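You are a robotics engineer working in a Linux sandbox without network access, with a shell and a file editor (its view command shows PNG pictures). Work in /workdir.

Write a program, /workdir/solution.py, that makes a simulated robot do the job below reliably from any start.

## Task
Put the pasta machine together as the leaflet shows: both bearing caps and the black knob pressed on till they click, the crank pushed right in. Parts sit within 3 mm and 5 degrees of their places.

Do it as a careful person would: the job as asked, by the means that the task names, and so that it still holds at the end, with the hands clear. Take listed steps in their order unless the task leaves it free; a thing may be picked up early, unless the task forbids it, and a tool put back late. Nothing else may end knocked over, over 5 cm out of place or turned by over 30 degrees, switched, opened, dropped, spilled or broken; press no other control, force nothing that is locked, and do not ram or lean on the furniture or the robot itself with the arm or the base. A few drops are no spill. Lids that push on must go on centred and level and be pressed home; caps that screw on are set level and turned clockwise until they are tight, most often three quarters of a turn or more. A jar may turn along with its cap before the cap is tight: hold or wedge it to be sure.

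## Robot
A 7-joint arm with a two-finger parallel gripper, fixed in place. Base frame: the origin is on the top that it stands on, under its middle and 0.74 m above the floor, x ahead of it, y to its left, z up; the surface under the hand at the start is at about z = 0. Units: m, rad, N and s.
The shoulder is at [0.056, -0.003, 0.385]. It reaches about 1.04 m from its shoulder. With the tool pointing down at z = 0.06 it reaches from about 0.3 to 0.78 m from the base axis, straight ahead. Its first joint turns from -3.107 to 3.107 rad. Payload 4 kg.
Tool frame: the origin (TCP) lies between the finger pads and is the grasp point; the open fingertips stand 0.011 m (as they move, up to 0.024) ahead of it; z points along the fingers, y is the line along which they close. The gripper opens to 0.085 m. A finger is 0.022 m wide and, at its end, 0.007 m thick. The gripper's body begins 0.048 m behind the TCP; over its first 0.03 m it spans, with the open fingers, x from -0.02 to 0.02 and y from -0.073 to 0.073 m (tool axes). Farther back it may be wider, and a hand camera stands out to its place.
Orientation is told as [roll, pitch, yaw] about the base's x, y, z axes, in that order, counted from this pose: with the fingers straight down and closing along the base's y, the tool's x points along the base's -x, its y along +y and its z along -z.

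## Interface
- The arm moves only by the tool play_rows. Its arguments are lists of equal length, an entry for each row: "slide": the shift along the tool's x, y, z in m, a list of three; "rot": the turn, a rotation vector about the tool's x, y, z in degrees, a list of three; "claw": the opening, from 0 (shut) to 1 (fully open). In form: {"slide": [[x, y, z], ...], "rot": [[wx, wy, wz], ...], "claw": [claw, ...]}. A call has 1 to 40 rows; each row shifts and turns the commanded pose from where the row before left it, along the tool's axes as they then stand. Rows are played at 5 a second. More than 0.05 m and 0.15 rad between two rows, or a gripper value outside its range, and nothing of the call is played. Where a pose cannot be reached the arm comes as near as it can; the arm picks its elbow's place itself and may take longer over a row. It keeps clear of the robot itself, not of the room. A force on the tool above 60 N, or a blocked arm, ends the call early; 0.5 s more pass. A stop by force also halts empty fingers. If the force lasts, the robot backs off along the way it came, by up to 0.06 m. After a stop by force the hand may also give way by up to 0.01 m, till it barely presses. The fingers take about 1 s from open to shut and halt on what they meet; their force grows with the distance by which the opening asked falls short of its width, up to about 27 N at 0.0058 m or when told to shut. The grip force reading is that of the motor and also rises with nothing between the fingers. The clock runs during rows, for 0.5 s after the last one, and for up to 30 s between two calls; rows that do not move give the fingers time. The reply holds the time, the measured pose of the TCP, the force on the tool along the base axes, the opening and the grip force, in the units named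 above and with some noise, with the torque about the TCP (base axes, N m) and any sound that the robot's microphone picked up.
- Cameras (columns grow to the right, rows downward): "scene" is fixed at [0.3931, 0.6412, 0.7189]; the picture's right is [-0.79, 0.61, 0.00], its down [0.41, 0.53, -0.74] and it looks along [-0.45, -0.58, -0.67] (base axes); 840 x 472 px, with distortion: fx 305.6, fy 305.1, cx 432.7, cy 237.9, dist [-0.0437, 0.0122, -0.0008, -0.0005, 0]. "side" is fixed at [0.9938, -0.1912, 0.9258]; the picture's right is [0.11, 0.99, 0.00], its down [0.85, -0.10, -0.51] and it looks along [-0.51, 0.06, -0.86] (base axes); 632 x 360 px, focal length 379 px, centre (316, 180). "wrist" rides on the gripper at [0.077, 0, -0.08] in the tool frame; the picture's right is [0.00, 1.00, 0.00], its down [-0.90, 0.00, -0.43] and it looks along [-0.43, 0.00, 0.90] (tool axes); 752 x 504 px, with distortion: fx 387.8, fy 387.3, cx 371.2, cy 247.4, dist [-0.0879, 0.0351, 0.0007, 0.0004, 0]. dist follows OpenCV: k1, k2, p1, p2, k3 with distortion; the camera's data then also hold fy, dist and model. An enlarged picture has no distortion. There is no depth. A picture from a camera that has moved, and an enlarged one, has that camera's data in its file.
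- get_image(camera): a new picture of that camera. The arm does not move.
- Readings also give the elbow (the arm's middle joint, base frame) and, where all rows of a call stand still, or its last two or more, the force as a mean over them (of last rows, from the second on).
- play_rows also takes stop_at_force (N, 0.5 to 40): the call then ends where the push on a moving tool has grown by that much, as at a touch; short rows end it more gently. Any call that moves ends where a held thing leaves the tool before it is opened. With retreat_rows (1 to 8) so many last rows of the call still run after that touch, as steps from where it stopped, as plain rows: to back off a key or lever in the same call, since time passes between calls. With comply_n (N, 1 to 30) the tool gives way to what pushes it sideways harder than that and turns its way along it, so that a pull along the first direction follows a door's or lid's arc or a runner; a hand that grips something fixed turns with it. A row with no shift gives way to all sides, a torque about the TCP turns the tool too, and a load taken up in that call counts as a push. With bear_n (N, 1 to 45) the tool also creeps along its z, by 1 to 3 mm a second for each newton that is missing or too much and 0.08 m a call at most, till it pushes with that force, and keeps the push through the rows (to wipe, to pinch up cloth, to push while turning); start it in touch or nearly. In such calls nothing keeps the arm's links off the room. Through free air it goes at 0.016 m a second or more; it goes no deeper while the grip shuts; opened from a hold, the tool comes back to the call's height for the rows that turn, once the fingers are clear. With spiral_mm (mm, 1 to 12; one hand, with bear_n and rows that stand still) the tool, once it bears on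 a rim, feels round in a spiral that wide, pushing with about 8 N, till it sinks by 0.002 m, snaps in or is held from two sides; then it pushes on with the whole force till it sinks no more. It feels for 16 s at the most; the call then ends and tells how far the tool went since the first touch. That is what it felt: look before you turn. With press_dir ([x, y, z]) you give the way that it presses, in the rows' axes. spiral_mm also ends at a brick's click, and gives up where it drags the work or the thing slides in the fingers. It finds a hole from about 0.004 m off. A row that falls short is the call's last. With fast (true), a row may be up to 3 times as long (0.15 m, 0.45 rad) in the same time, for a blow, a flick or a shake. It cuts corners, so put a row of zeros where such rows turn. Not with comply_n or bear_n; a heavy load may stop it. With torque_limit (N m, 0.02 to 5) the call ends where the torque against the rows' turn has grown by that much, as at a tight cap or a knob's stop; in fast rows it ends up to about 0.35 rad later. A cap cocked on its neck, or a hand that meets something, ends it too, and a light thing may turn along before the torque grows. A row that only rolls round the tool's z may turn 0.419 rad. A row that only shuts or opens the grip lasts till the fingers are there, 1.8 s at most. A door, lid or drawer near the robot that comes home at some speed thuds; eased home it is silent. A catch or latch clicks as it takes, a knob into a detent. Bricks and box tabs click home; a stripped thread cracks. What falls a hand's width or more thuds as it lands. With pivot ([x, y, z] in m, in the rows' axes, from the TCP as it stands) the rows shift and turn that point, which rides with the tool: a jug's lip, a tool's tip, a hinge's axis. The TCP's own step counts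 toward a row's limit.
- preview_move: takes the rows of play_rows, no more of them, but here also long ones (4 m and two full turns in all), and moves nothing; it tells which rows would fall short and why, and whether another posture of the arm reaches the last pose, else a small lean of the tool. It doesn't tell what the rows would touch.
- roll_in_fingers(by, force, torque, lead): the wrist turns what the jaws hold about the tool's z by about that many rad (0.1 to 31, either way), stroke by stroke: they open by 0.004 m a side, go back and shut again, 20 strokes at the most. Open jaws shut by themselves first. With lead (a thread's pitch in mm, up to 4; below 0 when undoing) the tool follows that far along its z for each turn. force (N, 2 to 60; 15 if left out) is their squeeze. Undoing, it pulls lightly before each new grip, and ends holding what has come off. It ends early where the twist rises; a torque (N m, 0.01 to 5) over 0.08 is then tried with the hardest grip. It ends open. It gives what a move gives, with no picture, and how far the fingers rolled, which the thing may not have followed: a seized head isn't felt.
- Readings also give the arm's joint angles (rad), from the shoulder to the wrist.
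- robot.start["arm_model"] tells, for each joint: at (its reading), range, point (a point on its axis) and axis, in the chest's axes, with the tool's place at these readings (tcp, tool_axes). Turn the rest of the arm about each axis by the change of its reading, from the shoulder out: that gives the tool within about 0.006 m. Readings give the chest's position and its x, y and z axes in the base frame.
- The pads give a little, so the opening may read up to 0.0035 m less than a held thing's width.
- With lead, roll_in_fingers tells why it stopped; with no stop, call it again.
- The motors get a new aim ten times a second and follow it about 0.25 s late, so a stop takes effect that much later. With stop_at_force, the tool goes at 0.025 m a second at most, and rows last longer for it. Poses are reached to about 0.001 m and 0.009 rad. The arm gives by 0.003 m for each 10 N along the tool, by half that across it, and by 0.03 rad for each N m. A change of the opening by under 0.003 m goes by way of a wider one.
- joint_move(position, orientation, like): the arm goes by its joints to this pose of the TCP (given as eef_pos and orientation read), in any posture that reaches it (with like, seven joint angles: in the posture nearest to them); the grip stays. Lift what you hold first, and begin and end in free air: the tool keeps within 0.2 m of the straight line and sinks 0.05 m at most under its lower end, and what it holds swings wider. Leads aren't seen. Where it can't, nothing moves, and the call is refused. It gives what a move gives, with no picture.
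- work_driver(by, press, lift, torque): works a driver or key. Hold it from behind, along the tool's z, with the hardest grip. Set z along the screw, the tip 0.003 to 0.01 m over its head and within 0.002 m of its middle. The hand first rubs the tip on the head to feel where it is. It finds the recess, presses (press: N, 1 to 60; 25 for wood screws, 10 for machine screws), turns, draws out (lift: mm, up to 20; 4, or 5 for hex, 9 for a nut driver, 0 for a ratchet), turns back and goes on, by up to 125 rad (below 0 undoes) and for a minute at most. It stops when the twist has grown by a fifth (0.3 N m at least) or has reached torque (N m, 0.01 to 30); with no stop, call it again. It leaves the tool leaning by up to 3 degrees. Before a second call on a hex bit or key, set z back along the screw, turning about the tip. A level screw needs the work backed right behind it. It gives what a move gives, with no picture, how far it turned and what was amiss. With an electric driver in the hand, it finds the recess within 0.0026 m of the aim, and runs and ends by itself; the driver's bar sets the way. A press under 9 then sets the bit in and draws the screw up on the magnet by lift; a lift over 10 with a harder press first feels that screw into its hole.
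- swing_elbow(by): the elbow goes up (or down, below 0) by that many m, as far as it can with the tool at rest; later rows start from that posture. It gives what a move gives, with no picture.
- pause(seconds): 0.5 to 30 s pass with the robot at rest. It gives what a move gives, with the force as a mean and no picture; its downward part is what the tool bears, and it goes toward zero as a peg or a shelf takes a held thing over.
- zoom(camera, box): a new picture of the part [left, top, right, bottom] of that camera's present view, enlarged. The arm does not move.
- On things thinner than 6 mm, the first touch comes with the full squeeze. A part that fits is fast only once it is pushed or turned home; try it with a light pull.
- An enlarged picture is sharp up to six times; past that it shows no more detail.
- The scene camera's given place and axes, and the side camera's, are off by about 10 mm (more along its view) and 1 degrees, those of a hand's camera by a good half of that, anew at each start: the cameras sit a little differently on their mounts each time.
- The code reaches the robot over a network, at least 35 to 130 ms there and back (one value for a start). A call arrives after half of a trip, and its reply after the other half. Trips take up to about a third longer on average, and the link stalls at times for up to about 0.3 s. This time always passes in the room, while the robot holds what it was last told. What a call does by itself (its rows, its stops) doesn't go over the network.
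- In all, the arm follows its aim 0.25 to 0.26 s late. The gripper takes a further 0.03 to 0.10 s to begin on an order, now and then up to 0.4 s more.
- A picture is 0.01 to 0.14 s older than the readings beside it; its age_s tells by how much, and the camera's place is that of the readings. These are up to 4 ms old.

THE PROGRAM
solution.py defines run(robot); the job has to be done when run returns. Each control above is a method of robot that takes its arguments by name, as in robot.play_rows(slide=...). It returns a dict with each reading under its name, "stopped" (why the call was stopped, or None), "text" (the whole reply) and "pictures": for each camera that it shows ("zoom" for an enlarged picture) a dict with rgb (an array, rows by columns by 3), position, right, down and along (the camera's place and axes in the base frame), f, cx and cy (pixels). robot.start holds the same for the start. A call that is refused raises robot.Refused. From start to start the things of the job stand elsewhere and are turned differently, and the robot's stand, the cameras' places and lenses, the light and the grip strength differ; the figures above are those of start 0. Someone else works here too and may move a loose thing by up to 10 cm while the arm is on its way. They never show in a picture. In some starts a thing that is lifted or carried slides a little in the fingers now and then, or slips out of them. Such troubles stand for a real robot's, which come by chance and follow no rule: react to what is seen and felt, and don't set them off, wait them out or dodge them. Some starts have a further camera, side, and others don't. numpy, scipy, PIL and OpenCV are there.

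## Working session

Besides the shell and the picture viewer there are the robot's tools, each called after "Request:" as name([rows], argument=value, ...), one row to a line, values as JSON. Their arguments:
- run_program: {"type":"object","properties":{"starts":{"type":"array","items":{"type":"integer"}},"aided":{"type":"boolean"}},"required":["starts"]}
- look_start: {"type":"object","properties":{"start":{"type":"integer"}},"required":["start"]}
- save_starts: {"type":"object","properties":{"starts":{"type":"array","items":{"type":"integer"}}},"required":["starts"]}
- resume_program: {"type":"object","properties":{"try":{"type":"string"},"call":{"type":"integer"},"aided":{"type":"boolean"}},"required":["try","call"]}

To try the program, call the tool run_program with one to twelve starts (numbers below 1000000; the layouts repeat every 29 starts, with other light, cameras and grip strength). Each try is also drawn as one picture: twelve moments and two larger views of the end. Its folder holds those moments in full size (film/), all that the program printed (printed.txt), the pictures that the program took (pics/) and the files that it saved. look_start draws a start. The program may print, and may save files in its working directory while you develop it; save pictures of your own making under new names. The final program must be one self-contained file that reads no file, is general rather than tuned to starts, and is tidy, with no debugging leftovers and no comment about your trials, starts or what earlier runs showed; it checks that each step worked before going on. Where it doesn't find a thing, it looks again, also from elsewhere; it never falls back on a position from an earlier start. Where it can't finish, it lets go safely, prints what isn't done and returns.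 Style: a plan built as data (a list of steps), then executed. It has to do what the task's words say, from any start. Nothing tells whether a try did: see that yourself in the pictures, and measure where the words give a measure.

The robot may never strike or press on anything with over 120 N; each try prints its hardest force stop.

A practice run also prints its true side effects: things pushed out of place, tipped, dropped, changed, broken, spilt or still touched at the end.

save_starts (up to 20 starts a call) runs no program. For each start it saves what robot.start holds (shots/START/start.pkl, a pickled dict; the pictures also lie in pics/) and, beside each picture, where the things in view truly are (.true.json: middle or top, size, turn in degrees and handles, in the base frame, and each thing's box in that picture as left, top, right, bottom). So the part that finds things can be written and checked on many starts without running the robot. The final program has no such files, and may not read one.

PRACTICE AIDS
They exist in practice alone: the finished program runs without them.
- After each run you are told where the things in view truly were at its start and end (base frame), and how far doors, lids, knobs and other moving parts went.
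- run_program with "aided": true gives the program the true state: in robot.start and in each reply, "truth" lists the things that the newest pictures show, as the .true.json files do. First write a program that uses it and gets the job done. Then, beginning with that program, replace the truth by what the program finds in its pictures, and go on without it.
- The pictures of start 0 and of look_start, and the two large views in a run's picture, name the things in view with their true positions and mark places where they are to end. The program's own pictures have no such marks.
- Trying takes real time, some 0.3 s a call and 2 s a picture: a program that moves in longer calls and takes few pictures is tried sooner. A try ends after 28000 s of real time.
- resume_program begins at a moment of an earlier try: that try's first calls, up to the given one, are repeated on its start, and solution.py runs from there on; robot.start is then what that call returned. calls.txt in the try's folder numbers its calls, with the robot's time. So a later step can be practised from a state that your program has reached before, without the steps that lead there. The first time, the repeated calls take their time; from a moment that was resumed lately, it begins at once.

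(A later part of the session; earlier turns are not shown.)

```bash
cd /workdir && cat src/30_vision.py src/40_arm.py
```

```text
# ---------------------------------------------------------------- matching shapes to pictures

CAMERA_AT, CAMERA_TILT = np.array([77, 0, -80]) * MM, 25.4
BORDER = 20

# How far a pose may be off: in the axes of the table, of the hand, and of a part's seat.
STANDING_STILL, ON_TABLE = spread(1, 1, 0.05, 0.01, 0.01, 0.4), spread(6, 6, 0.2, 0.1, 0.1, 4)
HELD_STILL = spread(0.5, 0.5, 0.3, 0.4, 0.3, 0.4)
SLIDING, ROLLING = spread(5, 0.7, 5, 1.5, 8, 1.5), spread(4, 0.7, 4, 9, 6, 2.5)
SITTING, ASKEW, DANGLING = spread(1, 1, 1, 1, 1, 1), spread(4, 4, 6, 4, 4, 4), spread(5, 1, 1, 9, 1.5, 2.5)


class Picture:
    """A picture of the hand's camera, freed of distortion. `mount` corrects the camera's stated pose."""

    def __init__(self, data, tool, gap, mount):
        u, _, v = np.linalg.svd(np.array([data['right'], data['down'], data['along']]).T)
        self.stated = pose(carry(tool, CAMERA_AT), u @ v)
        self.pose = self.stated @ mount
        lens = np.array([[data['f'], 0, data['cx'] - 0.5], [0, data.get('fy', data['f']), data['cy'] - 0.5], [0, 0, 1]])
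        self.lens = lens + BORDER * np.outer([1, 1, 0], [0, 0, 1])
        height, width, _ = np.shape(data['rgb'])
        self.size = np.array([width, height]) + 2 * BORDER
        x, y = cv2.initUndistortRectifyMap(lens, np.array(data.get('dist', [0.0] * 5)), None, self.lens, self.size, cv2.CV_32F)
        self.rgb = cv2.remap(np.asarray(data['rgb']), x, y, cv2.INTER_LANCZOS4, borderMode=cv2.BORDER_REPLICATE)
        self.tones = cv2.GaussianBlur(np.sqrt(self.rgb.astype(np.float32) * 255), (0, 0), 0.8)
        self.free = np.pad(np.uint8((x > 3) & (x < width - 4) & (y > 3) & (y < height - 4))[3:-3, 3:-3], 3)
        for solid in hand_solids(gap)[:8]:
            self.blank(carry(tool, solid * MM))

    @property
    def eye(self):
        return self.pose[:3, 3]

    @property
    def matrix(self):
        return self.lens @ inv(self.pose)[:3]

    def project(self, points):
        q = carry(self.matrix, points)
        return np.clip(q[..., :2] / np.maximum(q[..., 2:], MM), -5000, 5000)

    def blank(self, corners):
        """Leaves out the part of the picture that a convex solid covers."""
        outline = cv2.convexHull(self.project(corners).astype(np.int32))
        cv2.fillConvexPoly(self.free, outline, 0)
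        cv2.polylines(self.free, [outline], True, 0, 13)

    def cover(self, shape, T):
        """The pixels that a shape at this pose covers."""
        mask = np.zeros_like(self.free)
        for solid in shape.solids:
            corners = carry(T, solid * MM)
            if ((corners - self.eye) @ self.pose[:3, 2]).min() > 0.02:
                cv2.fillConvexPoly(mask, cv2.convexHull(np.rint(self.project(corners)).astype(np.int32)), 1)
        return mask

    def depth(self, things):
        """For each pixel, how far ahead of the camera the table or one of the things is; and where it is a thing."""
        u, v = np.meshgrid(*(np.arange(1.5, size, 4) for size in self.size))
        rays = np.c_[u.ravel(), v.ravel(), np.ones(u.size)] @ inv(self.matrix[:, :3]).T
        table = self.eye[Z] / np.maximum(-rays[:, Z], self.eye[Z])
        nearest = np.min([shape.sight(carry(inv(T), self.eye), carry(inv(T), self.eye + rays)) for shape, T in things], 0)
        table, nearest = (cv2.resize(np.float32(a).reshape(u.shape), self.size, interpolation=cv2.INTER_NEAREST)
                          for a in (table, nearest))
        return np.minimum(table, nearest), nearest < table

    def lookup(self, image, pixels, *layer):
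        u = np.clip(np.rint(pixels).astype(int), 0, self.size - 1)
        return image[(*layer, u[..., 1], u[..., 0])]

    def edges_across(self, pixels, normals, reach):
        """Clearness and exact offset of the edges met at each half pixel along the normals."""
        steps = np.arange(-reach - 1, reach + 1.01, 0.5)
        profile = 0
        for side in (-2, -1, 0, 1, 2):
            line = pixels + side * normals[:, ::-1] * [-1, 1]
            at = (line[:, None] + steps[:, None] * normals[:, None]).astype(np.float32)
            profile = profile + cv2.remap(self.tones, at, None, cv2.INTER_LINEAR, borderMode=cv2.BORDER_REPLICATE) / 5
        slope = norm(profile[:, 2:] - profile[:, :-2], axis=2)
        before, here, after = slope[:, :-2], slope[:, 1:-1], slope[:, 2:]
        strength = np.where((here >= before) & (here > after), here, 0) ** 2
        beside = 0.25 * (before - after) / np.minimum(before - 2 * here + after, -1e-6)
        return strength / (strength + 6 ** 2), steps[2:-2] + np.clip(beside, -0.25, 0.25)


def outline_in(picture, shape, T, others, step):
    """The shape's edge points that are in plain view, in base axes."""
    points, along, contour = shape.visible_edges(carry(inv(T), picture.eye), step)
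    points, along = carry(T, points), along @ T[:3, :3].T
    seen = picture.lookup(picture.free, picture.project(points)) > 0
    for other, where in others:
        back = inv(where)
        seen[seen] = ~other.hides(carry(back, picture.eye), carry(back, points[seen]))
    if seen.sum() < 10:
        raise Trouble('it is out of sight')
    return points[seen], along[seen], contour[seen]


class Match:
    """The edges that a picture shows within `reach` pixels of where a shape's edges should be."""

    def __init__(self, picture, shape, T, others, reach):
        scale = picture.lens[0, 0] / norm(picture.eye - carry(T, shape.middle))
        self.points, along, contour = outline_in(picture, shape, T, others, 5 / scale)
        self.worth = np.where(contour, 1, 0.4)
        pixels = picture.project(self.points)
        gradient = np.stack([picture.project(self.points + 1e-5 * axis) - pixels for axis in np.eye(3)], 2) / 1e-5
        tangent = np.einsum('nij,nj->ni', gradient, along)
        normal = tangent[:, ::-1] * [-1, 1] / (norm(tangent, axis=1)[:, None] + 1e-9)
        self.pull = np.einsum('ni,nij->nj', normal, gradient)
        self.clear, self.offsets = picture.edges_across(pixels, normal, reach)
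        self.hit = ((self.clear > 0.2) & (np.abs(self.offsets) < max(1.2, 0.5 * MM * scale))).any(1)
        self.support = np.average(self.hit, weights=self.worth)
        self.evidence = self.worth @ (self.hit - np.where(contour, 0.5, 0.3))

    def backing(self, axes):
        """The support by the edges that fix a shift along x, or along y, whichever is less."""
        weights = self.worth[:, None] * (self.pull @ axes[:3, :2]) ** 2
        return (self.hit @ weights / weights.sum(0)).min()

    def rows(self, axes):
        """How far each edge point moves in the picture as the shape shifts along and turns about these axes."""
        return np.c_[self.pull @ axes[:3, :3], np.cross(self.points - axes[:3, 3], self.pull) @ axes[:3, :3]]


def align(matches, rows, doubt, state, trials, blurs):
    """The step that best lays the edge points on edges, reached from each of the trial steps."""
    clear, offsets, worth = (np.concatenate([getattr(m, key) for m in matches]) for key in ('clear', 'offsets', 'worth'))
    point, middle = np.arange(len(rows)), clear.shape[1] // 2
    for blur in blurs:
        kernel = np.exp(-0.5 * (np.arange(-6 * int(blur + 1), 6 * int(blur + 1) + 1) / (2 * blur)) ** 2)
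        mass, moment = (convolve1d(a, kernel, axis=1, mode='constant') for a in (clear, clear * offsets))
        for _ in range(5):
            at = np.clip(np.rint(2 * trials @ rows.T).astype(int) + middle, 0, 2 * middle)
            found = mass[point, at] + 1e-9
            weight = worth * found / (found + 0.3) / (1 + blur) ** 2
            normal = (rows.T * weight[:, None]) @ rows + np.diag(doubt ** -2.0)
            pull = (weight * moment[point, at] / found) @ rows - state / doubt ** 2
            trials = np.linalg.solve(normal, pull[..., None])[..., 0]
    fitness = np.log(found + 0.3) @ worth - 2 * np.sum(((state + trials) / doubt) ** 2, 1)
    return trials[np.argmax(fitness)]


def refine(pictures, shape, T, others, axes, doubt, wide=True):
    """Moves the pose, within `doubt` about the given axes, till the edges match. Gives pose and support."""
    random, change = np.random.default_rng(0), np.eye(4)
    rounds = [(40, 80, 1.0, (4, 2.5, 1.5)), (14, 30, 0.3, (2.5, 1.5, 1))] if wide else []
    for reach, count, share, blurs in rounds + [(6, 1, 0, (1.5, 1)), (4, 1, 0, (1, 0.7))]:
        matches = [Match(picture, shape, axes @ change @ inv(axes) @ T, others, reach) for picture in pictures]
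        trials = random.normal(size=(count, 6)) * doubt * share
        trials[0] = 0
        rows = np.vstack([match.rows(axes) for match in matches])
        change = from_vector(align(matches, rows, doubt, to_vector(change), trials, blurs)) @ change
    return axes @ change @ inv(axes) @ T, np.mean([match.support for match in matches])


def confirm(pictures, shape, T, others, axes, little, much):
    """The pose refined within `little` doubt, unless one within `much` fits better: the farther off, the more so."""
    near, near_support = refine(pictures, shape, T, others, axes, little, wide=False)
    far, far_support = refine(pictures, shape, T, others, axes, much)
    distance, angle = apart(near @ inv(T) @ axes, far @ inv(T) @ axes)
    note('confirm', near_support, to_vector(inv(axes) @ near @ inv(T) @ axes), far_support, to_vector(inv(axes) @ far @ inv(T) @ axes))
    if 1.05 - far_support < 0.9 * np.exp(-(distance + 0.7 * angle) / 16) * (1.05 - near_support):
        return far, far_support
    return near, near_support


def calibrate(pictures, shape, T, others, mount):
    """Finds the pose of a shape on the table and the hand camera's true mount from several views."""
    poses = [refine([picture], shape, T, others, T, spread(7, 7, 7, 0.7, 0.7, 1.2))[0] for picture in pictures]
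    doubt = np.r_[spread(20, 20, 0.1, 0.01, 0.01, 5), spread(5, 5, 8, 0.6, 0.6, 0.6)]
    for _ in range(4):
        matches = [Match(picture, shape, own, others, 5) for picture, own in zip(pictures, poses)]
        rows = np.vstack([np.c_[match.rows(T), -match.rows(picture.pose)] for picture, match in zip(pictures, matches)])
        state = np.r_[T[2, 3] * UP, np.cross(UP, -T[2, :3]), to_vector(mount)]
        if poses[0] is T:
            step = align(matches, rows, doubt, state, np.zeros((1, 12)), (1.5, 1, 0.7))
        else:
            offsets = np.concatenate([match.rows(T) @ to_vector(inv(T) @ own) for match, own in zip(matches, poses)])
            step = np.linalg.solve(rows.T @ rows + np.diag(doubt ** -2.0), rows.T @ offsets - state / doubt ** 2)
        T, mount = T @ from_vector(step[:6]), mount @ from_vector(step[6:])
        poses = [T] * len(pictures)
        for picture in pictures:
            picture.pose = picture.stated @ mount
    return T, mount, min(match.support for match in matches)

# ---------------------------------------------------------------- the arm

SHOULDER = np.array([0.06, 0.0, 0.385])
UPPER_ARM, FOREARM, WRIST_TO_TCP = 0.4208, 0.3143, 0.3095
WRIST_RANGE, FOLDED = (0.256, 0.722), 0.2     # from the shoulder, and at least from the first joint's axis
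JOINT_RANGE = np.array([[-2.6, 2.6], [-0.25, 2], [-3, 3], [0.1, 2.5], [-2.3, 2.3], [-1.95, 1.95], [-2.92, 2.92]])
STRAIGHT_WRIST = 0.25
TOOL_DOWN = turn(X, 180)


def wrist_of(T):
    return T[:3, 3] - WRIST_TO_TCP * T[:3, 2]


def joints_for(T, near=np.zeros(7)):
    """The joint angles that reach a tool pose with the elbow straight up, and the wrist twisted least from `near`."""
    x, y, z = wrist_of(T) - SHOULDER
    span = np.clip(norm([x, y, z]), 0.2, UPPER_ARM + FOREARM - 1e-4)
    elbow = np.arccos((span ** 2 - UPPER_ARM ** 2 - FOREARM ** 2) / (2 * UPPER_ARM * FOREARM))
    lean = np.arctan2(np.hypot(x, y), z) - np.arctan2(FOREARM * np.sin(elbow), UPPER_ARM + FOREARM * np.cos(elbow))
    heading = np.arctan2(y, x)
    W = (turn(Z, np.degrees(heading)) @ turn(Y, np.degrees(lean + elbow)))[:3, :3].T @ T[:3, :3]
    twist, bend, roll = np.arctan2(-W[1, 2], W[0, 2]), np.arccos(np.clip(W[2, 2], -1, 1)), np.arctan2(W[2, 1], W[2, 0])
    if abs(wrap(twist - near[4])) > np.pi / 2:
        twist, bend, roll = twist + np.pi, -bend, roll + np.pi
    return np.array([heading, lean, 0, elbow, near[4] + wrap(twist - near[4]), bend, near[6] + wrap(roll - near[6])])


def tool_at(joints):
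    heading, lean, swivel, elbow, twist, bend, roll = np.degrees(joints)
    return (pose(SHOULDER) @ turn(Z, heading) @ turn(Y, lean) @ turn(Z, -swivel) @ pose(UP * UPPER_ARM) @ turn(Y, elbow)
            @ pose(UP * FOREARM) @ turn(Z, -twist) @ turn(Y, bend) @ turn(Z, 180 - roll) @ pose(UP * WRIST_TO_TCP))


def forearm(T):
    """Points on the forearm as the arm reaches this tool pose."""
    heading, lean = joints_for(T)[:2]
    elbow = SHOULDER + UPPER_ARM * np.array([np.sin(lean) * np.cos(heading), np.sin(lean) * np.sin(heading), np.cos(lean)])
    return (np.linspace(wrist_of(T), elbow, 12)[:, None] + 0.055 * directions(24)).reshape(-1, 3)


def postures(path, near=np.zeros(7)):
    """The joint angles at each pose of a path that the arm follows without a break."""
    found = []
    for T in path:
        joints = joints_for(T, near)
        if abs(joints[5]) < 0.1:
            joints[4], joints[6] = near[4], near[6] + wrap(joints[4] + joints[6] - near[4] - near[6])
        near = joints
        found.append(joints)
    return np.array(found)


def reachable(*path, leeway=0.0):
    """Whether the arm can take the first of these poses and go on through the others."""
    wrists = np.array([wrist_of(T) for T in path]) - SHOULDER
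    spans, slack = norm(wrists, axis=1), leeway / 10
    if spans.min() < WRIST_RANGE[0] - slack or spans.max() > WRIST_RANGE[1] + slack or norm(wrists[:, :2], axis=1).min() < FOLDED - slack:
        return False
    joints = postures(path)
    twist, bend, roll = joints[:, 4:].T
    return (np.all((JOINT_RANGE[:, 0] - leeway <= joints) & (joints <= JOINT_RANGE[:, 1] + leeway))
            and np.all((np.abs(bend) > STRAIGHT_WRIST) | (np.abs(twist + roll) < JOINT_RANGE[6, 1] + leeway)))


def within_reach(T):
    """Whether the arm can come down to this pose from above."""
    return reachable(*(raised(T, T[Z, 3] + above) for above in (0.2, 0.15, 0.1, 0.06, 0.03)), T)


def strain(T):
    """How awkward the wrist's posture is."""
    twist, bend, roll = joints_for(T)[4:]
    return abs(roll) / 3 + max(0, abs(twist) - 1) + 0.8 * np.clip((STRAIGHT_WRIST + 0.1 - bend) / 0.2, 0, 1)


def raised(T, height):
    """The pose lifted to at least this height, and drawn in or pushed out to stay within reach."""
    T = pose(UP * max(0.0, height - T[2, 3])) @ T
    x, y, z = wrist_of(T) - SHOULDER
    near, far = np.sqrt(np.maximum(np.square(WRIST_RANGE) - z * z, FOLDED ** 2))
    return pose(np.array([x, y, 0]) * (np.clip(np.hypot(x, y), near + 1e-4, far - 1e-4) / np.hypot(x, y) - 1)) @ T


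def straight(A, B, step=20.0, angle=6.0):
    """Poses from A to B along a line, at most `step` mm and `angle` degrees apart."""
    distance, turned = apart(A, B)
    count = int(np.ceil(max(distance / step, turned / angle, 1e-6)))
    return [between(A, B, (i + 1) / count) for i in range(count)]


def swung(start, end):
    """The tool's poses as the joints turn evenly from one posture to another."""
    count = int(np.abs(end - start) @ [25, 25, 10, 20, 12, 12, 8]) + 2
    return [tool_at(joints) for joints in np.linspace(start, end, count)]


class Arm:
    """Moves the tool and keeps track of the pose that was last commanded."""

    def __init__(self, robot):
        self.robot, self.clicked = robot, False
        self.read(robot.start)
        self.aim = self.tool
        self.claw = 1.0

    def read(self, reply):
        self.reply = reply
        self.tool = pose(reply['eef_pos'], Rotation.from_euler('xyz', reply['orientation']).as_matrix()) @ turn(Y, 180)
        self.joints, self.gap = np.array(reply['joint angles']), reply['finger_gap'] / MM
        self.listen(reply)

    def listen(self, reply):
        self.clicked |= any('heard' in line and 'snap' in line for line in reply['text'].splitlines())

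    def call(self, control, goal, **arguments):
        """Tells whether the arm was stopped on its way to the goal."""
        try:
            self.read(getattr(self.robot, control)(**arguments))
        except self.robot.Refused as refusal:
            raise NoWay(f'the robot refused: {refusal}') from None
        stopped = self.reply['stopped']
        self.aim = self.tool if stopped else goal
        if stopped and 'left the tool' in stopped:
            raise Slip('it slipped out of the fingers')
        return bool(stopped)

    def play(self, path, **options):
        """Follows the poses. Tells whether the arm was stopped on the way."""
        poses = []
        for T in path:
            poses += straight(poses[-1] if poses else self.aim, T, 45, 8)
        for first in range(0, len(poses), 40):
            part = poses[first:first + 40]
            steps = np.array([to_vector(inv(a) @ b) for a, b in zip([self.aim, *part], part)])
            if self.call('play_rows', part[-1], slide=steps[:, :3].tolist(), rot=np.degrees(steps[:, 3:]).tolist(),
                         claw=[self.claw] * len(part), **options):
                return True
        return False

    def check_arrival(self):
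        if self.reply['stopped']:
            raise Trouble('the arm was ' + self.reply['stopped'].split(';')[0])
        if apart(self.tool, self.aim)[0] > 12:
            self.aim = self.tool
            raise Trouble('the arm fell short')

    def go(self, path):
        if path:
            self.play(path)
            self.check_arrival()

    def feel(self, goal, pace, force):
        """Goes straight to the goal, `pace` mm a row. Tells whether a touch stopped it."""
        return self.play(straight(self.aim, goal, pace, 1), stop_at_force=force)

    def settle(self, T, tolerance=0.5, tries=4):
        """Goes to a pose close by and nudges the tool till it is there."""
        self.go(straight(self.aim, T, 8, 3))
        for _ in range(tries):
            distance, angle = apart(self.tool, T)
            if distance < tolerance and angle < 0.6 * tolerance:
                break
            self.aim = between(self.aim, self.tool, 0.7)
            self.go([T])

    def swing(self, posture, halvings=2):
        """Turns the joints evenly to a posture, in stages that each bend away little from a straight line."""
        stages = int(np.abs(posture - self.joints) @ [0.7, 0.5, 0.5, 0.5, 0.8, 0.8, 0]) + 1
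        for joints in np.linspace(self.joints, posture, stages + 1)[1:]:
            T = tool_at(joints)
            angles = Rotation.from_matrix((T @ turn(Y, 180))[:3, :3]).as_euler('xyz')
            try:
                self.call('joint_move', T, position=T[:3, 3].tolist(), orientation=angles.tolist(), like=joints.tolist())
            except NoWay:
                if not halvings:
                    raise
                self.swing((self.joints + joints) / 2, halvings - 1)
                self.swing(joints, halvings - 1)
            self.check_arrival()

    def fingers(self, gap):
        claw = float(np.clip(gap / 85, 0, 1))
        if claw != self.claw:
            self.claw = claw
            self.play([self.aim])
```

```bash
cd /workdir && cat src/50_find.py src/55_hunt.py src/60_plan.py
```

```text
# ---------------------------------------------------------------- finding things on the table

CELL, MARGIN = 4 * MM, 70
GRID_CORNER, GRID = np.array([-0.1, -0.8]), (275, 400)
ROUGHLY_ON_TABLE = spread(4, 4, 1, 0.2, 0.2, 3)


def chroma(picture):
    """Logarithms of red over green, of blue over green, and of green."""
    red, green, blue = np.moveaxis(np.log(cv2.GaussianBlur(picture.rgb.astype(np.float32), (0, 0), 0.7) + 4), 2, 0)
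    return np.dstack([red - green, blue - green, green])


def table_tint(picture):
    """The colour of the table before the robot, against which all other colours are told."""
    places = np.array([carry(pose(SHOULDER * [1, 1, 0]) @ turn(Z, bearing), np.array([distance, 0, 0]))
                       for distance in np.linspace(0.15, 0.35, 12) for bearing in range(-40, 40, 2)])
    pixels = picture.project(places)
    return np.median(picture.lookup(chroma(picture), pixels[picture.lookup(picture.free, pixels) > 0]), 0)[:2]


def colour_masks(picture, tint):
    """How surely each pixel has each of the parts' colours, from -1 to 1."""
    red, blue, light = np.moveaxis(chroma(picture) - np.float32([*tint, 0]), 2, 0)
    wood = (np.hypot(red, blue) < 0.07) & (picture.free > 0)
    light = light - np.median(light[wood] if wood.sum() > 2000 else light)
    grey = np.minimum(blue - red - 0.19, red + 0.38) / 0.06
    margins = {'pale': np.minimum(grey, (light + 0.55) / 0.15), 'black': np.minimum(grey, (-0.25 - light) / 0.15),
               'green': (-0.33 - red) / 0.08, 'red': np.minimum(red - 0.3, red + 2 * blue - 0.3) / 0.1,
               'orange': np.minimum(red - blue - 0.17, 0.6 - red - 2 * blue) / 0.06}
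    return {colour: np.clip(margin, -1, 1) for colour, margin in margins.items()}


def paint_and_halo(shape, rest):
    """Points that show the colour of a thing lying this way, and points just beside it that do not."""
    paint, bulk = carry(rest, shape.paint), carry(rest, shape.skin)
    beside = bulk[:, None] + ring(Z, 0, 0, 0, 8)[::3] * MM
    beside = beside[cKDTree(bulk[:, :2]).query(beside[..., :2])[0] > 6 * MM]
    beside = beside[cKDTree(paint).query(beside)[0] < 20 * MM]
    random = np.random.default_rng(0)
    return random.permutation(paint)[:120], random.permutation(beside)[:120]


class Survey:
    """Finds things in some pictures, leaving out what is already accounted for and what lies `beyond` the table."""

    def __init__(self, pictures, tint, known, beyond):
        self.pictures, self.known, self.beyond = pictures, [], beyond
        cells = np.c_[GRID_CORNER + CELL * np.indices(GRID).reshape(2, -1).T, np.zeros(np.prod(GRID))]
        self.on_table = beyond(cells).reshape(GRID) == 0
        self.masks = {picture: colour_masks(picture, tint) for picture in pictures}
        self.open = {picture: picture.free.copy() for picture in pictures}
        self.layers = {}
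        for shape, T in known:
            self.account_for(shape, T)

    def account_for(self, shape, T):
        self.known.append((shape, T))
        self.layers.clear()
        for picture in self.pictures:
            self.open[picture][picture.cover(shape, T) > 0] = 0

    def layer(self, colour, level):
        """For each cell at this level above the table, how surely the pictures show the colour there."""
        if (colour, level) not in self.layers:
            cells = np.c_[[0, CELL, 0, 0], [CELL, 0, 0, 0], [*GRID_CORNER, level * CELL, 1]]
            votes, voters = 0, 1e-3
            for picture in self.pictures:
                seen, shown = (cv2.warpPerspective(image, picture.matrix @ cells, GRID[::-1], flags=cv2.WARP_INVERSE_MAP | way)
                               for image, way in ((self.open[picture], cv2.INTER_NEAREST),
                                                  (self.masks[picture][colour], cv2.INTER_LINEAR)))
                votes, voters = votes + seen * shown, voters + seen
            self.layers[colour, level] = np.pad(np.float32(votes / voters), MARGIN)
        return self.layers[colour, level]

    def guesses(self, shape, rest, span):
        """The few poses in which the thing would cover its colour best."""
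        def mean(points, yaw):
            cells = np.rint(carry(turn(Z, yaw), points) / CELL).astype(int) + [MARGIN, MARGIN, 0]
            return sum(self.layer(shape.colour, level)[i:i + rows, j:j + columns] for i, j, level in cells) / len(cells)
        rows, columns = GRID
        paint, halo = paint_and_halo(shape, rest)
        yaws = np.arange(0, span, max(3, 0.7 / norm(np.ptp(paint[:, :2], axis=0))))
        scores = np.array([mean(paint, yaw) for yaw in yaws])
        scores = np.where((scores > 0.2) & self.on_table, scores - [mean(halo, yaw) for yaw in yaws], 0)
        for _ in range(4):
            k, i, j = np.unravel_index(scores.argmax(), scores.shape)
            if scores[k, i, j] > 0.4:
                yield pose([*(GRID_CORNER + CELL * np.array([i, j])), 0]) @ turn(Z, yaws[k]) @ rest
            scores[np.abs(wrap(np.radians(yaws - yaws[k]) * 360 / span)) < 0.5, max(i - 4, 0):i + 5, max(j - 4, 0):j + 5] = 0

    def showing(self, shape, T):
        """The pictures in which a good part of the thing is in view."""
        paint = carry(T, shape.paint)
        pictures = [p for p in self.pictures if p.lookup(self.open[p], p.project(paint)).mean() > 0.3]
        if not pictures:
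            raise Trouble('it is out of sight')
        return pictures

    def likeness(self, shape, T):
        """How well the pictures show the thing's colour and its outline at this pose, each from 0 to 1."""
        colours, edges = [], []
        for picture in self.showing(shape, T):
            pixels = picture.project(carry(T, shape.paint))
            pixels = pixels[picture.lookup(self.open[picture], pixels) > 0]
            colours.append(picture.lookup(self.masks[picture][shape.colour], pixels) > -0.3)
            match = Match(picture, shape, T, self.known, 4)
            inside = cv2.erode(picture.cover(shape, T), np.ones((5, 5), np.uint8))
            edges.append(match.hit[picture.lookup(inside, picture.project(match.points)) == 0])
        return np.concatenate(colours).mean(), np.concatenate(edges).mean()

    def find(self, shape, rests=(np.eye(4),), span=360):
        """Where the thing lies, in one of its ways of resting, or None."""
        best, found = 1.4, None
        for rank, rest in enumerate(rests):
            for T in self.guesses(shape, rest, span):
                with contextlib.suppress(Trouble):
                    pictures, middle = self.showing(shape, T), pose(carry(T, shape.middle))
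                    T = refine(pictures, shape, T, self.known, middle, ROUGHLY_ON_TABLE)[0]
                    colour, outline = self.likeness(shape, T)
                    merit = colour + outline - 0.15 / len(pictures) - 0.05 * rank
                    if merit > best and min(colour, outline) > 0.5:
                        best, found = merit, flat(T @ inv(rest)) @ rest
        note('find', shape.colour, best, found)
        if found is not None:
            self.account_for(shape, found)
        return found


# ---------------------------------------------------------------- finding a part that lies anyhow

VIEWPOINTS = directions(200)
FACES_DOWN = Rotation.from_euler('xy', [(0, 0), (0, 0), (90, 0), (-90, 0), (180, 0), (0, 90), (0, -90)], degrees=True)
TURNS_OVER = Rotation.concatenate([Rotation.create_group('O'), Rotation.from_rotvec(np.outer([1, 3, 5, 7], [np.pi / 4, 0, 0]))])
ANYHOW = spread(2.5, 2.5, 2.5, 5, 2.5, 2.5)
SLANTS = 8


@functools.cache
def sketches(shape, count=48):
    """For each viewpoint, points on the edges that show from there, and the edges' directions."""
    table = []
    for direction in VIEWPOINTS:
        points, along, contour = shape.visible_edges(shape.middle + 0.3 * direction, MM)
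        worth = np.cumsum(np.where(contour, 1, 0.4) * norm(np.cross(along, direction), axis=1))
        picked = np.searchsorted(worth, (np.arange(count) + 0.5) / count * worth[-1])
        table.append([points[picked] - shape.middle, along[picked]])
    return np.float32(table)


class Clues:
    """What one picture shows of a colour, and of edges, that the known things do not account for."""

    def __init__(self, picture, mask, known):
        self.picture, self.matrix = picture, np.float32(picture.matrix)
        depth, on_thing = picture.depth(known)
        self.depth = np.where(picture.free > 0, depth + 6 * MM, 0)
        widespread = cv2.blur(np.maximum(mask, 0), (141, 141))
        self.colour = cv2.GaussianBlur(np.minimum(mask, np.where(on_thing, 0, 1 - 1.2 * widespread)), (0, 0), 2)

        edges = cv2.Canny(np.uint8(picture.tones), 16, 36, L2gradient=True) * picture.free
        for shape, T in known:
            with contextlib.suppress(Trouble):
                others = [other for other in known if other[1] is not T]
                for pixel in picture.project(outline_in(picture, shape, T, others, 1.5 * MM)[0]):
                    cv2.circle(edges, np.rint(pixel).astype(int), 2, 0, -1)
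        rise = cv2.Sobel(picture.tones, -1, 1, 0) + 1j * cv2.Sobel(picture.tones, -1, 0, 1)
        slant = np.angle(-gaussian_filter((rise ** 2).sum(2), 1.5))
        self.edges = np.zeros((SLANTS, *edges.shape), np.float16)
        for k in range(SLANTS):
            alike = (edges > 0) & (np.abs(wrap(slant - 2 * np.pi * k / SLANTS)) < 0.6)
            nearness = 1 / (1 + (cv2.distanceTransform(np.uint8(~alike), cv2.DIST_L2, 3) / 3.5) ** 2)
            self.edges[k] = nearness - 0.7 * cv2.blur(nearness, (61, 61))

    def locate(self, points):
        """The pixels of projected points, and which of the points are in plain view."""
        pixels = points[..., :2] / np.maximum(points[..., 2:], MM)
        u, v = np.moveaxis(np.clip(pixels + 0.5, 0, np.float32(self.picture.size - 1)).astype(np.int32), -1, 0)
        return u, v, points[..., 2] < self.depth[v, u]

    def colour_at(self, points):
        u, v, seen = self.locate(carry(self.matrix, points))
        return self.colour[v, u] * seen

    def outline(self, shape, turns, middles):
        """How well the edges match the shape at each of these poses."""
        towards = np.einsum('ni,nij->nj', np.float32(self.picture.eye) - middles, turns)
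        sketch = sketches(shape)[(towards @ np.float32(VIEWPOINTS).T).argmax(1)]
        points, along = np.moveaxis(sketch @ np.swapaxes(self.matrix[:, :3] @ turns, 1, 2)[:, None], 1, 0)
        u, v, seen = self.locate(points + carry(self.matrix, middles)[:, None])
        slant = np.arctan2(along[..., 1] - np.float32(v) * along[..., 2], along[..., 0] - np.float32(u) * along[..., 2])
        return np.mean(self.edges[np.rint(slant * (SLANTS / np.pi)).astype(int) % SLANTS, v, u] * seen, 1, np.float32)


class Swarm:
    """Many trial poses of a shape, as turns and places of its middle, which move to where the clues are."""

    def __init__(self, shape, clues, beyond):
        self.shape, self.clues, self.beyond, self.random = shape, clues, beyond, np.random.default_rng()
        self.paint = np.float32(self.random.permutation(shape.paint)[:16] - shape.middle)
        self.hull = np.float32(shape.hull - shape.middle)
        self.turns = self.middles = self.merits = None

    def lowest(self, turns):
        return (turns[:, Z] @ self.hull.T).min(1)

    def colour(self, turns, middles):
        points = self.paint @ np.swapaxes(turns, 1, 2) + middles[:, None]
        return np.mean([clue.colour_at(points).mean(1) for clue in self.clues], 0)

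    def merit(self, turns, middles):
        amiss = (np.maximum(0, -middles[:, Z] - self.lowest(turns)) + self.beyond(middles)) / (20 * MM)
        outline = np.mean([clue.outline(self.shape, turns, middles) for clue in self.clues], 0)
        return outline + 0.4 * self.colour(turns, middles) - amiss

    def jolts(self, count, size):
        return np.float32(Rotation.from_rotvec(self.random.normal(size=(count, 3)) * size).as_matrix())

    def scatter(self, centre, batches=15, count=20_000):
        """Starts from the best of many poses round the centre, most of them about level and where the colour shows."""
        random, kept = self.random, []
        places = np.float32(centre * [1, 1, 0] + random.uniform([-0.25, -0.25, 0], [0.25, 0.25, 0.2], (batches * count, 3)))
        chance = np.exp(5 * np.mean([clue.colour_at(places) for clue in self.clues], 0) - places[:, Z] / 0.1 - self.beyond(places) / 0.01)
        for _ in range(batches):
            turns = (self.jolts(count, random.exponential(0.25, (count, 1))) @ self.jolts(count, 9 * UP)
                     @ random.choice(np.float32(FACES_DOWN.as_matrix()), count))
            middles = random.choice(places, count, p=chance / chance.sum())
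            middles -= np.einsum('nij,nj->ni', turns, random.choice(self.paint, count))
            middles[:, Z] = np.maximum(middles[:, Z], -self.lowest(turns))
            likely = np.argsort(-self.colour(turns, middles))[:count // 2]
            likely = likely[np.argsort(-self.merit(turns[likely], middles[likely]))[:300]]
            kept.append((turns[likely], middles[likely]))
        self.turns, self.middles = map(np.concatenate, zip(*kept))

    def turn_over(self, poses, copies=6):
        """Starts from these poses, each turned over in all ways."""
        self.turns = np.float32([T[:3, :3] @ R for T in poses for R in TURNS_OVER.as_matrix()] * copies)
        self.middles = np.float32([carry(T, self.shape.middle) for T in poses for _ in TURNS_OVER.as_matrix()] * copies)

    def climb(self, survivors, rounds=90):
        """Jolts each pose again and again and keeps what fits better, while the worst poses drop out."""
        arms = np.maximum(norm(np.ptp(self.hull, axis=0) * (1 - np.eye(3)), axis=1), 0.03)
        merits, turns, middles = self.merit(self.turns, self.middles), self.turns, self.middles
        for count, size in zip(np.geomspace(len(merits), survivors, rounds).astype(int), np.geomspace(8 * MM, MM, rounds)):
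            order = np.argsort(-merits)[:count]
            merits, turns, middles = merits[order], turns[order], middles[order]
            sizes = self.random.exponential(size, (count, 1))
            strides = sizes * self.random.normal(size=(count, 3)) * np.sqrt(arms.max() / arms)
            new_turns = turns @ self.jolts(count, 1.2 * sizes / arms)
            new_middles = middles + np.einsum('nij,nj->ni', turns, np.float32(strides))
            new_merits = self.merit(new_turns, new_middles)
            better = new_merits > merits
            merits[better], turns[better], middles[better] = new_merits[better], new_turns[better], new_middles[better]
        self.merits, self.turns, self.middles = merits, turns, middles

    def leaders(self, count, distance):
        """The best poses, no two of which put the shape within this distance of the same place."""
        found, outlines = [], []
        for i in np.argsort(-self.merits):
            T = pose(self.middles[i], Rotation.from_matrix(self.turns[i]).as_matrix()) @ pose(-self.shape.middle)
            points = carry(T, self.shape.hull)
            if all(other.query(points)[0].max() > distance for other in outlines):
                found.append(T)
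                outlines.append(cKDTree(carry(T, np.vstack([self.shape.hull, self.shape.skin]))))
                if len(found) == count or self.merits[i] < 0.6 * self.merits.max():
                    break
        return found


@dataclass
class Sighting:
    pose: np.ndarray
    evidence: float = 0            # what speaks for it: edge points that the pictures show, less those that they lack
    share: float = 0               # that evidence against the most that such a thing in plain view could give


def sight(survey, shape, T):
    """The pose made exact, with what speaks for it."""
    pictures = [picture for picture in survey.pictures if in_view(picture, shape, T, survey.known)]
    if pictures:
        with contextlib.suppress(Trouble):
            for _ in range(2):
                T = refine(pictures, shape, T, survey.known, T @ pose(shape.middle), ANYHOW, wide=False)[0]
            evidence = sum(Match(picture, shape, T, survey.known, 4).evidence for picture in pictures)
            return Sighting(T, evidence, evidence / sum(Match(picture, shape, T, [], 4).worth.sum() / 2 for picture in pictures))
    return Sighting(T)


def in_view(picture, shape, T, others):
    with contextlib.suppress(Trouble):
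        return len(outline_in(picture, shape, T, others, 4 * MM)[0]) > 15
    return False


def sightings(survey, shape, centre, hints):
    """The likeliest poses of a thing that lies anyhow round the centre; the best comes first."""
    clues = [Clues(picture, survey.masks[picture][shape.colour], survey.known) for picture in survey.pictures]
    swarm = Swarm(shape, clues, survey.beyond)
    swarm.scatter(centre)
    swarm.climb(300)
    swarm.turn_over([*hints, *swarm.leaders(4, 20 * MM)])
    swarm.climb(len(swarm.turns) // 3)
    found = [sight(survey, shape, T) for T in (*hints, *swarm.leaders(8, 5 * MM))]
    best = max(found, key=lambda sighting: sighting.evidence).pose @ pose(shape.middle)
    found += [sight(survey, shape, best @ turn(X, angle) @ pose(-shape.middle)) for angle in (90, 180, 270)]
    return sorted(found, key=lambda sighting: -sighting.evidence)


# ---------------------------------------------------------------- the plan

EITHER_END = turn(Z, 0), turn(Z, 180)


def across(axis, width, *points):
    """Holds whose pads close along this axis on these points: each as axes whose y is that line, and the width."""
    line = turn(Z, 90), np.eye(4), turn(X, 90)
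    return [(shift(*point) @ line[axis], width) for point in points]


def all_round(width, *points):
    """Holds on a rod that lies along x."""
    return [(shift(*point) @ turn(X, angle), width) for point in points for angle in range(0, 180, 15)]


@dataclass(frozen=True, eq=False)
class Kind:
    """A sort of part: how it looks, how it may lie, and how the fingers hold it."""
    name: str
    shape: Shape
    width: float                   # between the pads, mm
    hold: tuple                    # middle of the patch that the pads press on, mm
    depth: float                   # how far below that the fingertips may go, mm
    tilt: float = 15               # the tilt of the hand that shows the held part best, degrees
    sides: tuple = EITHER_END      # the sides from which the hand may take it
    offsets: tuple = (0,)          # other holds along the part, mm
    lift: float = 10               # how far it is lifted straight off the table, mm
    rests: tuple = (np.eye(4),)    # how it lies ready on the table, then how else it may lie there
    twins: tuple = (0, 180)        # turns about its z that leave it looking the same, degrees
    weight: float = 0.4            # N
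    spin: int = None               # the axis about which its turn does not matter
    holds: list = ()               # the holds by which it is taken up when it has fallen
    halfway: tuple = ()            # how it may lie between upside down and upright


@dataclass(frozen=True, eq=False)
class Step:
    title: str
    kind: Kind
    seat: np.ndarray               # the part's place in the frame's axes
    gates: tuple                   # how far from there it enters narrow places, mm
    slack: float = 8               # how far the fingers open there, mm
    leans: tuple = (np.eye(4),)    # how it may be held against that place when the fingers let go
    way: tuple = (0, 0, 1)         # the side that it comes from
    press: tuple = None            # finger gap and height for pressing on it, mm
    clicks: bool = False


ON_ITS_SIDE = (turn(X, 90),)
ALL_ROUND = tuple(range(0, 360, 30))
CRANK_LYING = shift(z=5.1) @ turn(Y, -4.8) @ turn(X, -2.4)
CRANK_OVERTURNED = shift(z=5.1) @ turn(Y, -4.8) @ turn(X, 182.4)
TRAY = Kind('crumb tray', tray_shape(), 56, (0, 0, 15), 7, offsets=(0, 6, 12), halfway=ON_ITS_SIDE,
            holds=across(Y, 56, (0, 0, 10), (25, 0, 10), (50, 0, 10)) + across(Z, 19.7, (0, 22, 10), (40, 22, 10)))
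SCRAPER = Kind('scraper', scraper_shape(), 16, (0, 0, 6), 4.5, tilt=5, offsets=(5,), halfway=ON_ITS_SIDE,
               holds=across(Y, 16, (0, 0, 5), (28, 0, 5), (55, 0, 5)) + across(Z, 16.4, (0, 0, 8.2), (28, 0, 8.2), (55, 0, 8.2))
               + across(X, 14.2, (83.7, 0, 23), (83.7, 0, 29)) + across(Y, 9.6, (83.7, 0, 14)))
ROLLER = Kind('steel roller', roller_shape(), 25, (0, 0, 0), 7, tilt=10, lift=20, rests=(shift(z=20.2), shift(z=12.5)), weight=2.8, spin=X,
              holds=all_round(25, (0, 0, 0), (20, 0, 0), (45, 0, 0)))
CAP = Kind('bearing cap', cap_shape(), 54, (0, 0, 23), 6.5, tilt=0, halfway=(turn(Y, 90),),
           holds=across(Y, 54, (0, 0, 22)) + across(X, 15.2, (0, 0, 22), (0, 16, 20)) + across(Z, 30, (0, 15, 15)))
HOPPER = Kind('hopper', hopper_shape(), 54, (0, 0, 45), 18, halfway=(turn(X, 79),),
              holds=across(Y, 54, (0, 0, 42), (40, 0, 42)) + across(Y, 47, (0, 0, 18), (50, 0, 18))
              + across(X, 2.8, (70.5, 0, 36), (70.5, 8, 41), (70.5, -8, 41), (70.5, 0, 9)) + across(Z, 46, (0, 19, 23)))
LID = Kind('hopper lid', lid_shape(), 21.8, (0, 0, 25), 12, tilt=10,
           holds=across(Y, 21.8, (0, 0, 25)) + across(X, 21.8, (0, 0, 25)) + across(Y, 55.4, (0, 0, 9), (25, 0, 9), (50, 0, 9))
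           + across(Z, 10.4, (28, 17, 5.2), (62, 0, 5.2)))
NOODLE = Kind('noodle attachment', noodle_shape(), 48, (0, 0, 37), 8, weight=5.4, halfway=ON_ITS_SIDE,
              holds=across(Y, 48, (0, 0, 34), (20, 0, 34), (0, 0, 14), (20, 0, 14)) + across(Z, 44.5, (0, 18, 22.2), (20, 18, 22.2)))
CRANK = Kind('crank', crank_shape(), 10, (35, 0, 0), 6, tilt=0, sides=(*EITHER_END, turn(X, 180), turn(Y, 180)),
             rests=(CRANK_LYING, CRANK_OVERTURNED), twins=(0,), weight=1,
             holds=all_round(10, (35, 0, 0)) + all_round(21, (98, 67.9, 0)) + across(X, 10, (55.8, 34, 0)) + across(Z, 10, (55.8, 34, 0)))
KNOB = Kind('gap knob', knob_shape(), 32, (0, 0, 12), 7, tilt=0, sides=tuple(turn(Z, yaw) for yaw in ALL_ROUND),
            twins=ALL_ROUND, spin=Z, halfway=ON_ITS_SIDE,
            holds=across(Y, 32, (0, 0, 10)) + across(Z, 19.6, (0, 4, 9.8)))
PLAINEST_FIRST = TRAY, LID, NOODLE, HOPPER, ROLLER, SCRAPER, KNOB, CAP, CRANK

ON_PIN_TIPS = shift(z=27 + 12) @ turn(X, 19) @ shift(z=-27)
ARM_RAISED = tuple(shift(x=6) @ turn(X, side * angle) for angle in (90, 75, 60, 45) for side in (1, -1))
PLAN = [
    Step('crumb tray between the rails', TRAY, shift(0, 0, 10.1), (105, 3)),
    Step('rear scraper into its slots', SCRAPER, shift(0, 13.5, 65.9), (49,), slack=6, press=(0, 16.4)),
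    Step('front scraper into its slots', SCRAPER, shift(0, -13.5, 65.9), (49,), slack=4, press=(0, 16.4)),
    Step('rear roller into its slots', ROLLER, shift(0, 13.5, 95), (32,), slack=6, press=(0, 12.5)),
    Step('front roller into its slots', ROLLER, shift(0, -13.5, 95), (32,), slack=5, press=(0, 12.5),
         leans=(turn(X, 48), turn(X, 55))),
    Step('left bearing cap on till it clicks', CAP, shift(-84.1, 0, 100.9), (13.5,), press=(30, 30), clicks=True),
    Step('right bearing cap on till it clicks', CAP, shift(84.1, 0, 100.9), (13.5,), press=(30, 30), clicks=True),
    Step('hopper onto the pins of the caps', HOPPER, shift(0, 0, 113), (12,)),
    Step('lid onto the hopper', LID, shift(0, 0, 152.2), (7,), press=(0, 32)),
    Step('noodle attachment onto the front pins', NOODLE, shift(0, -72, 40), (6,), slack=6, press=(0, 37),
         leans=(ON_PIN_TIPS,)),
    Step('crank right into its socket', CRANK, shift(101, -13.5, 95) @ turn(X, -90), (18,), way=(1, 0, 0),
         leans=ARM_RAISED),
    Step('knob on till it clicks', KNOB, shift(-125, 0, 94.6), (12,), press=(0, 19.6), clicks=True),
]
```

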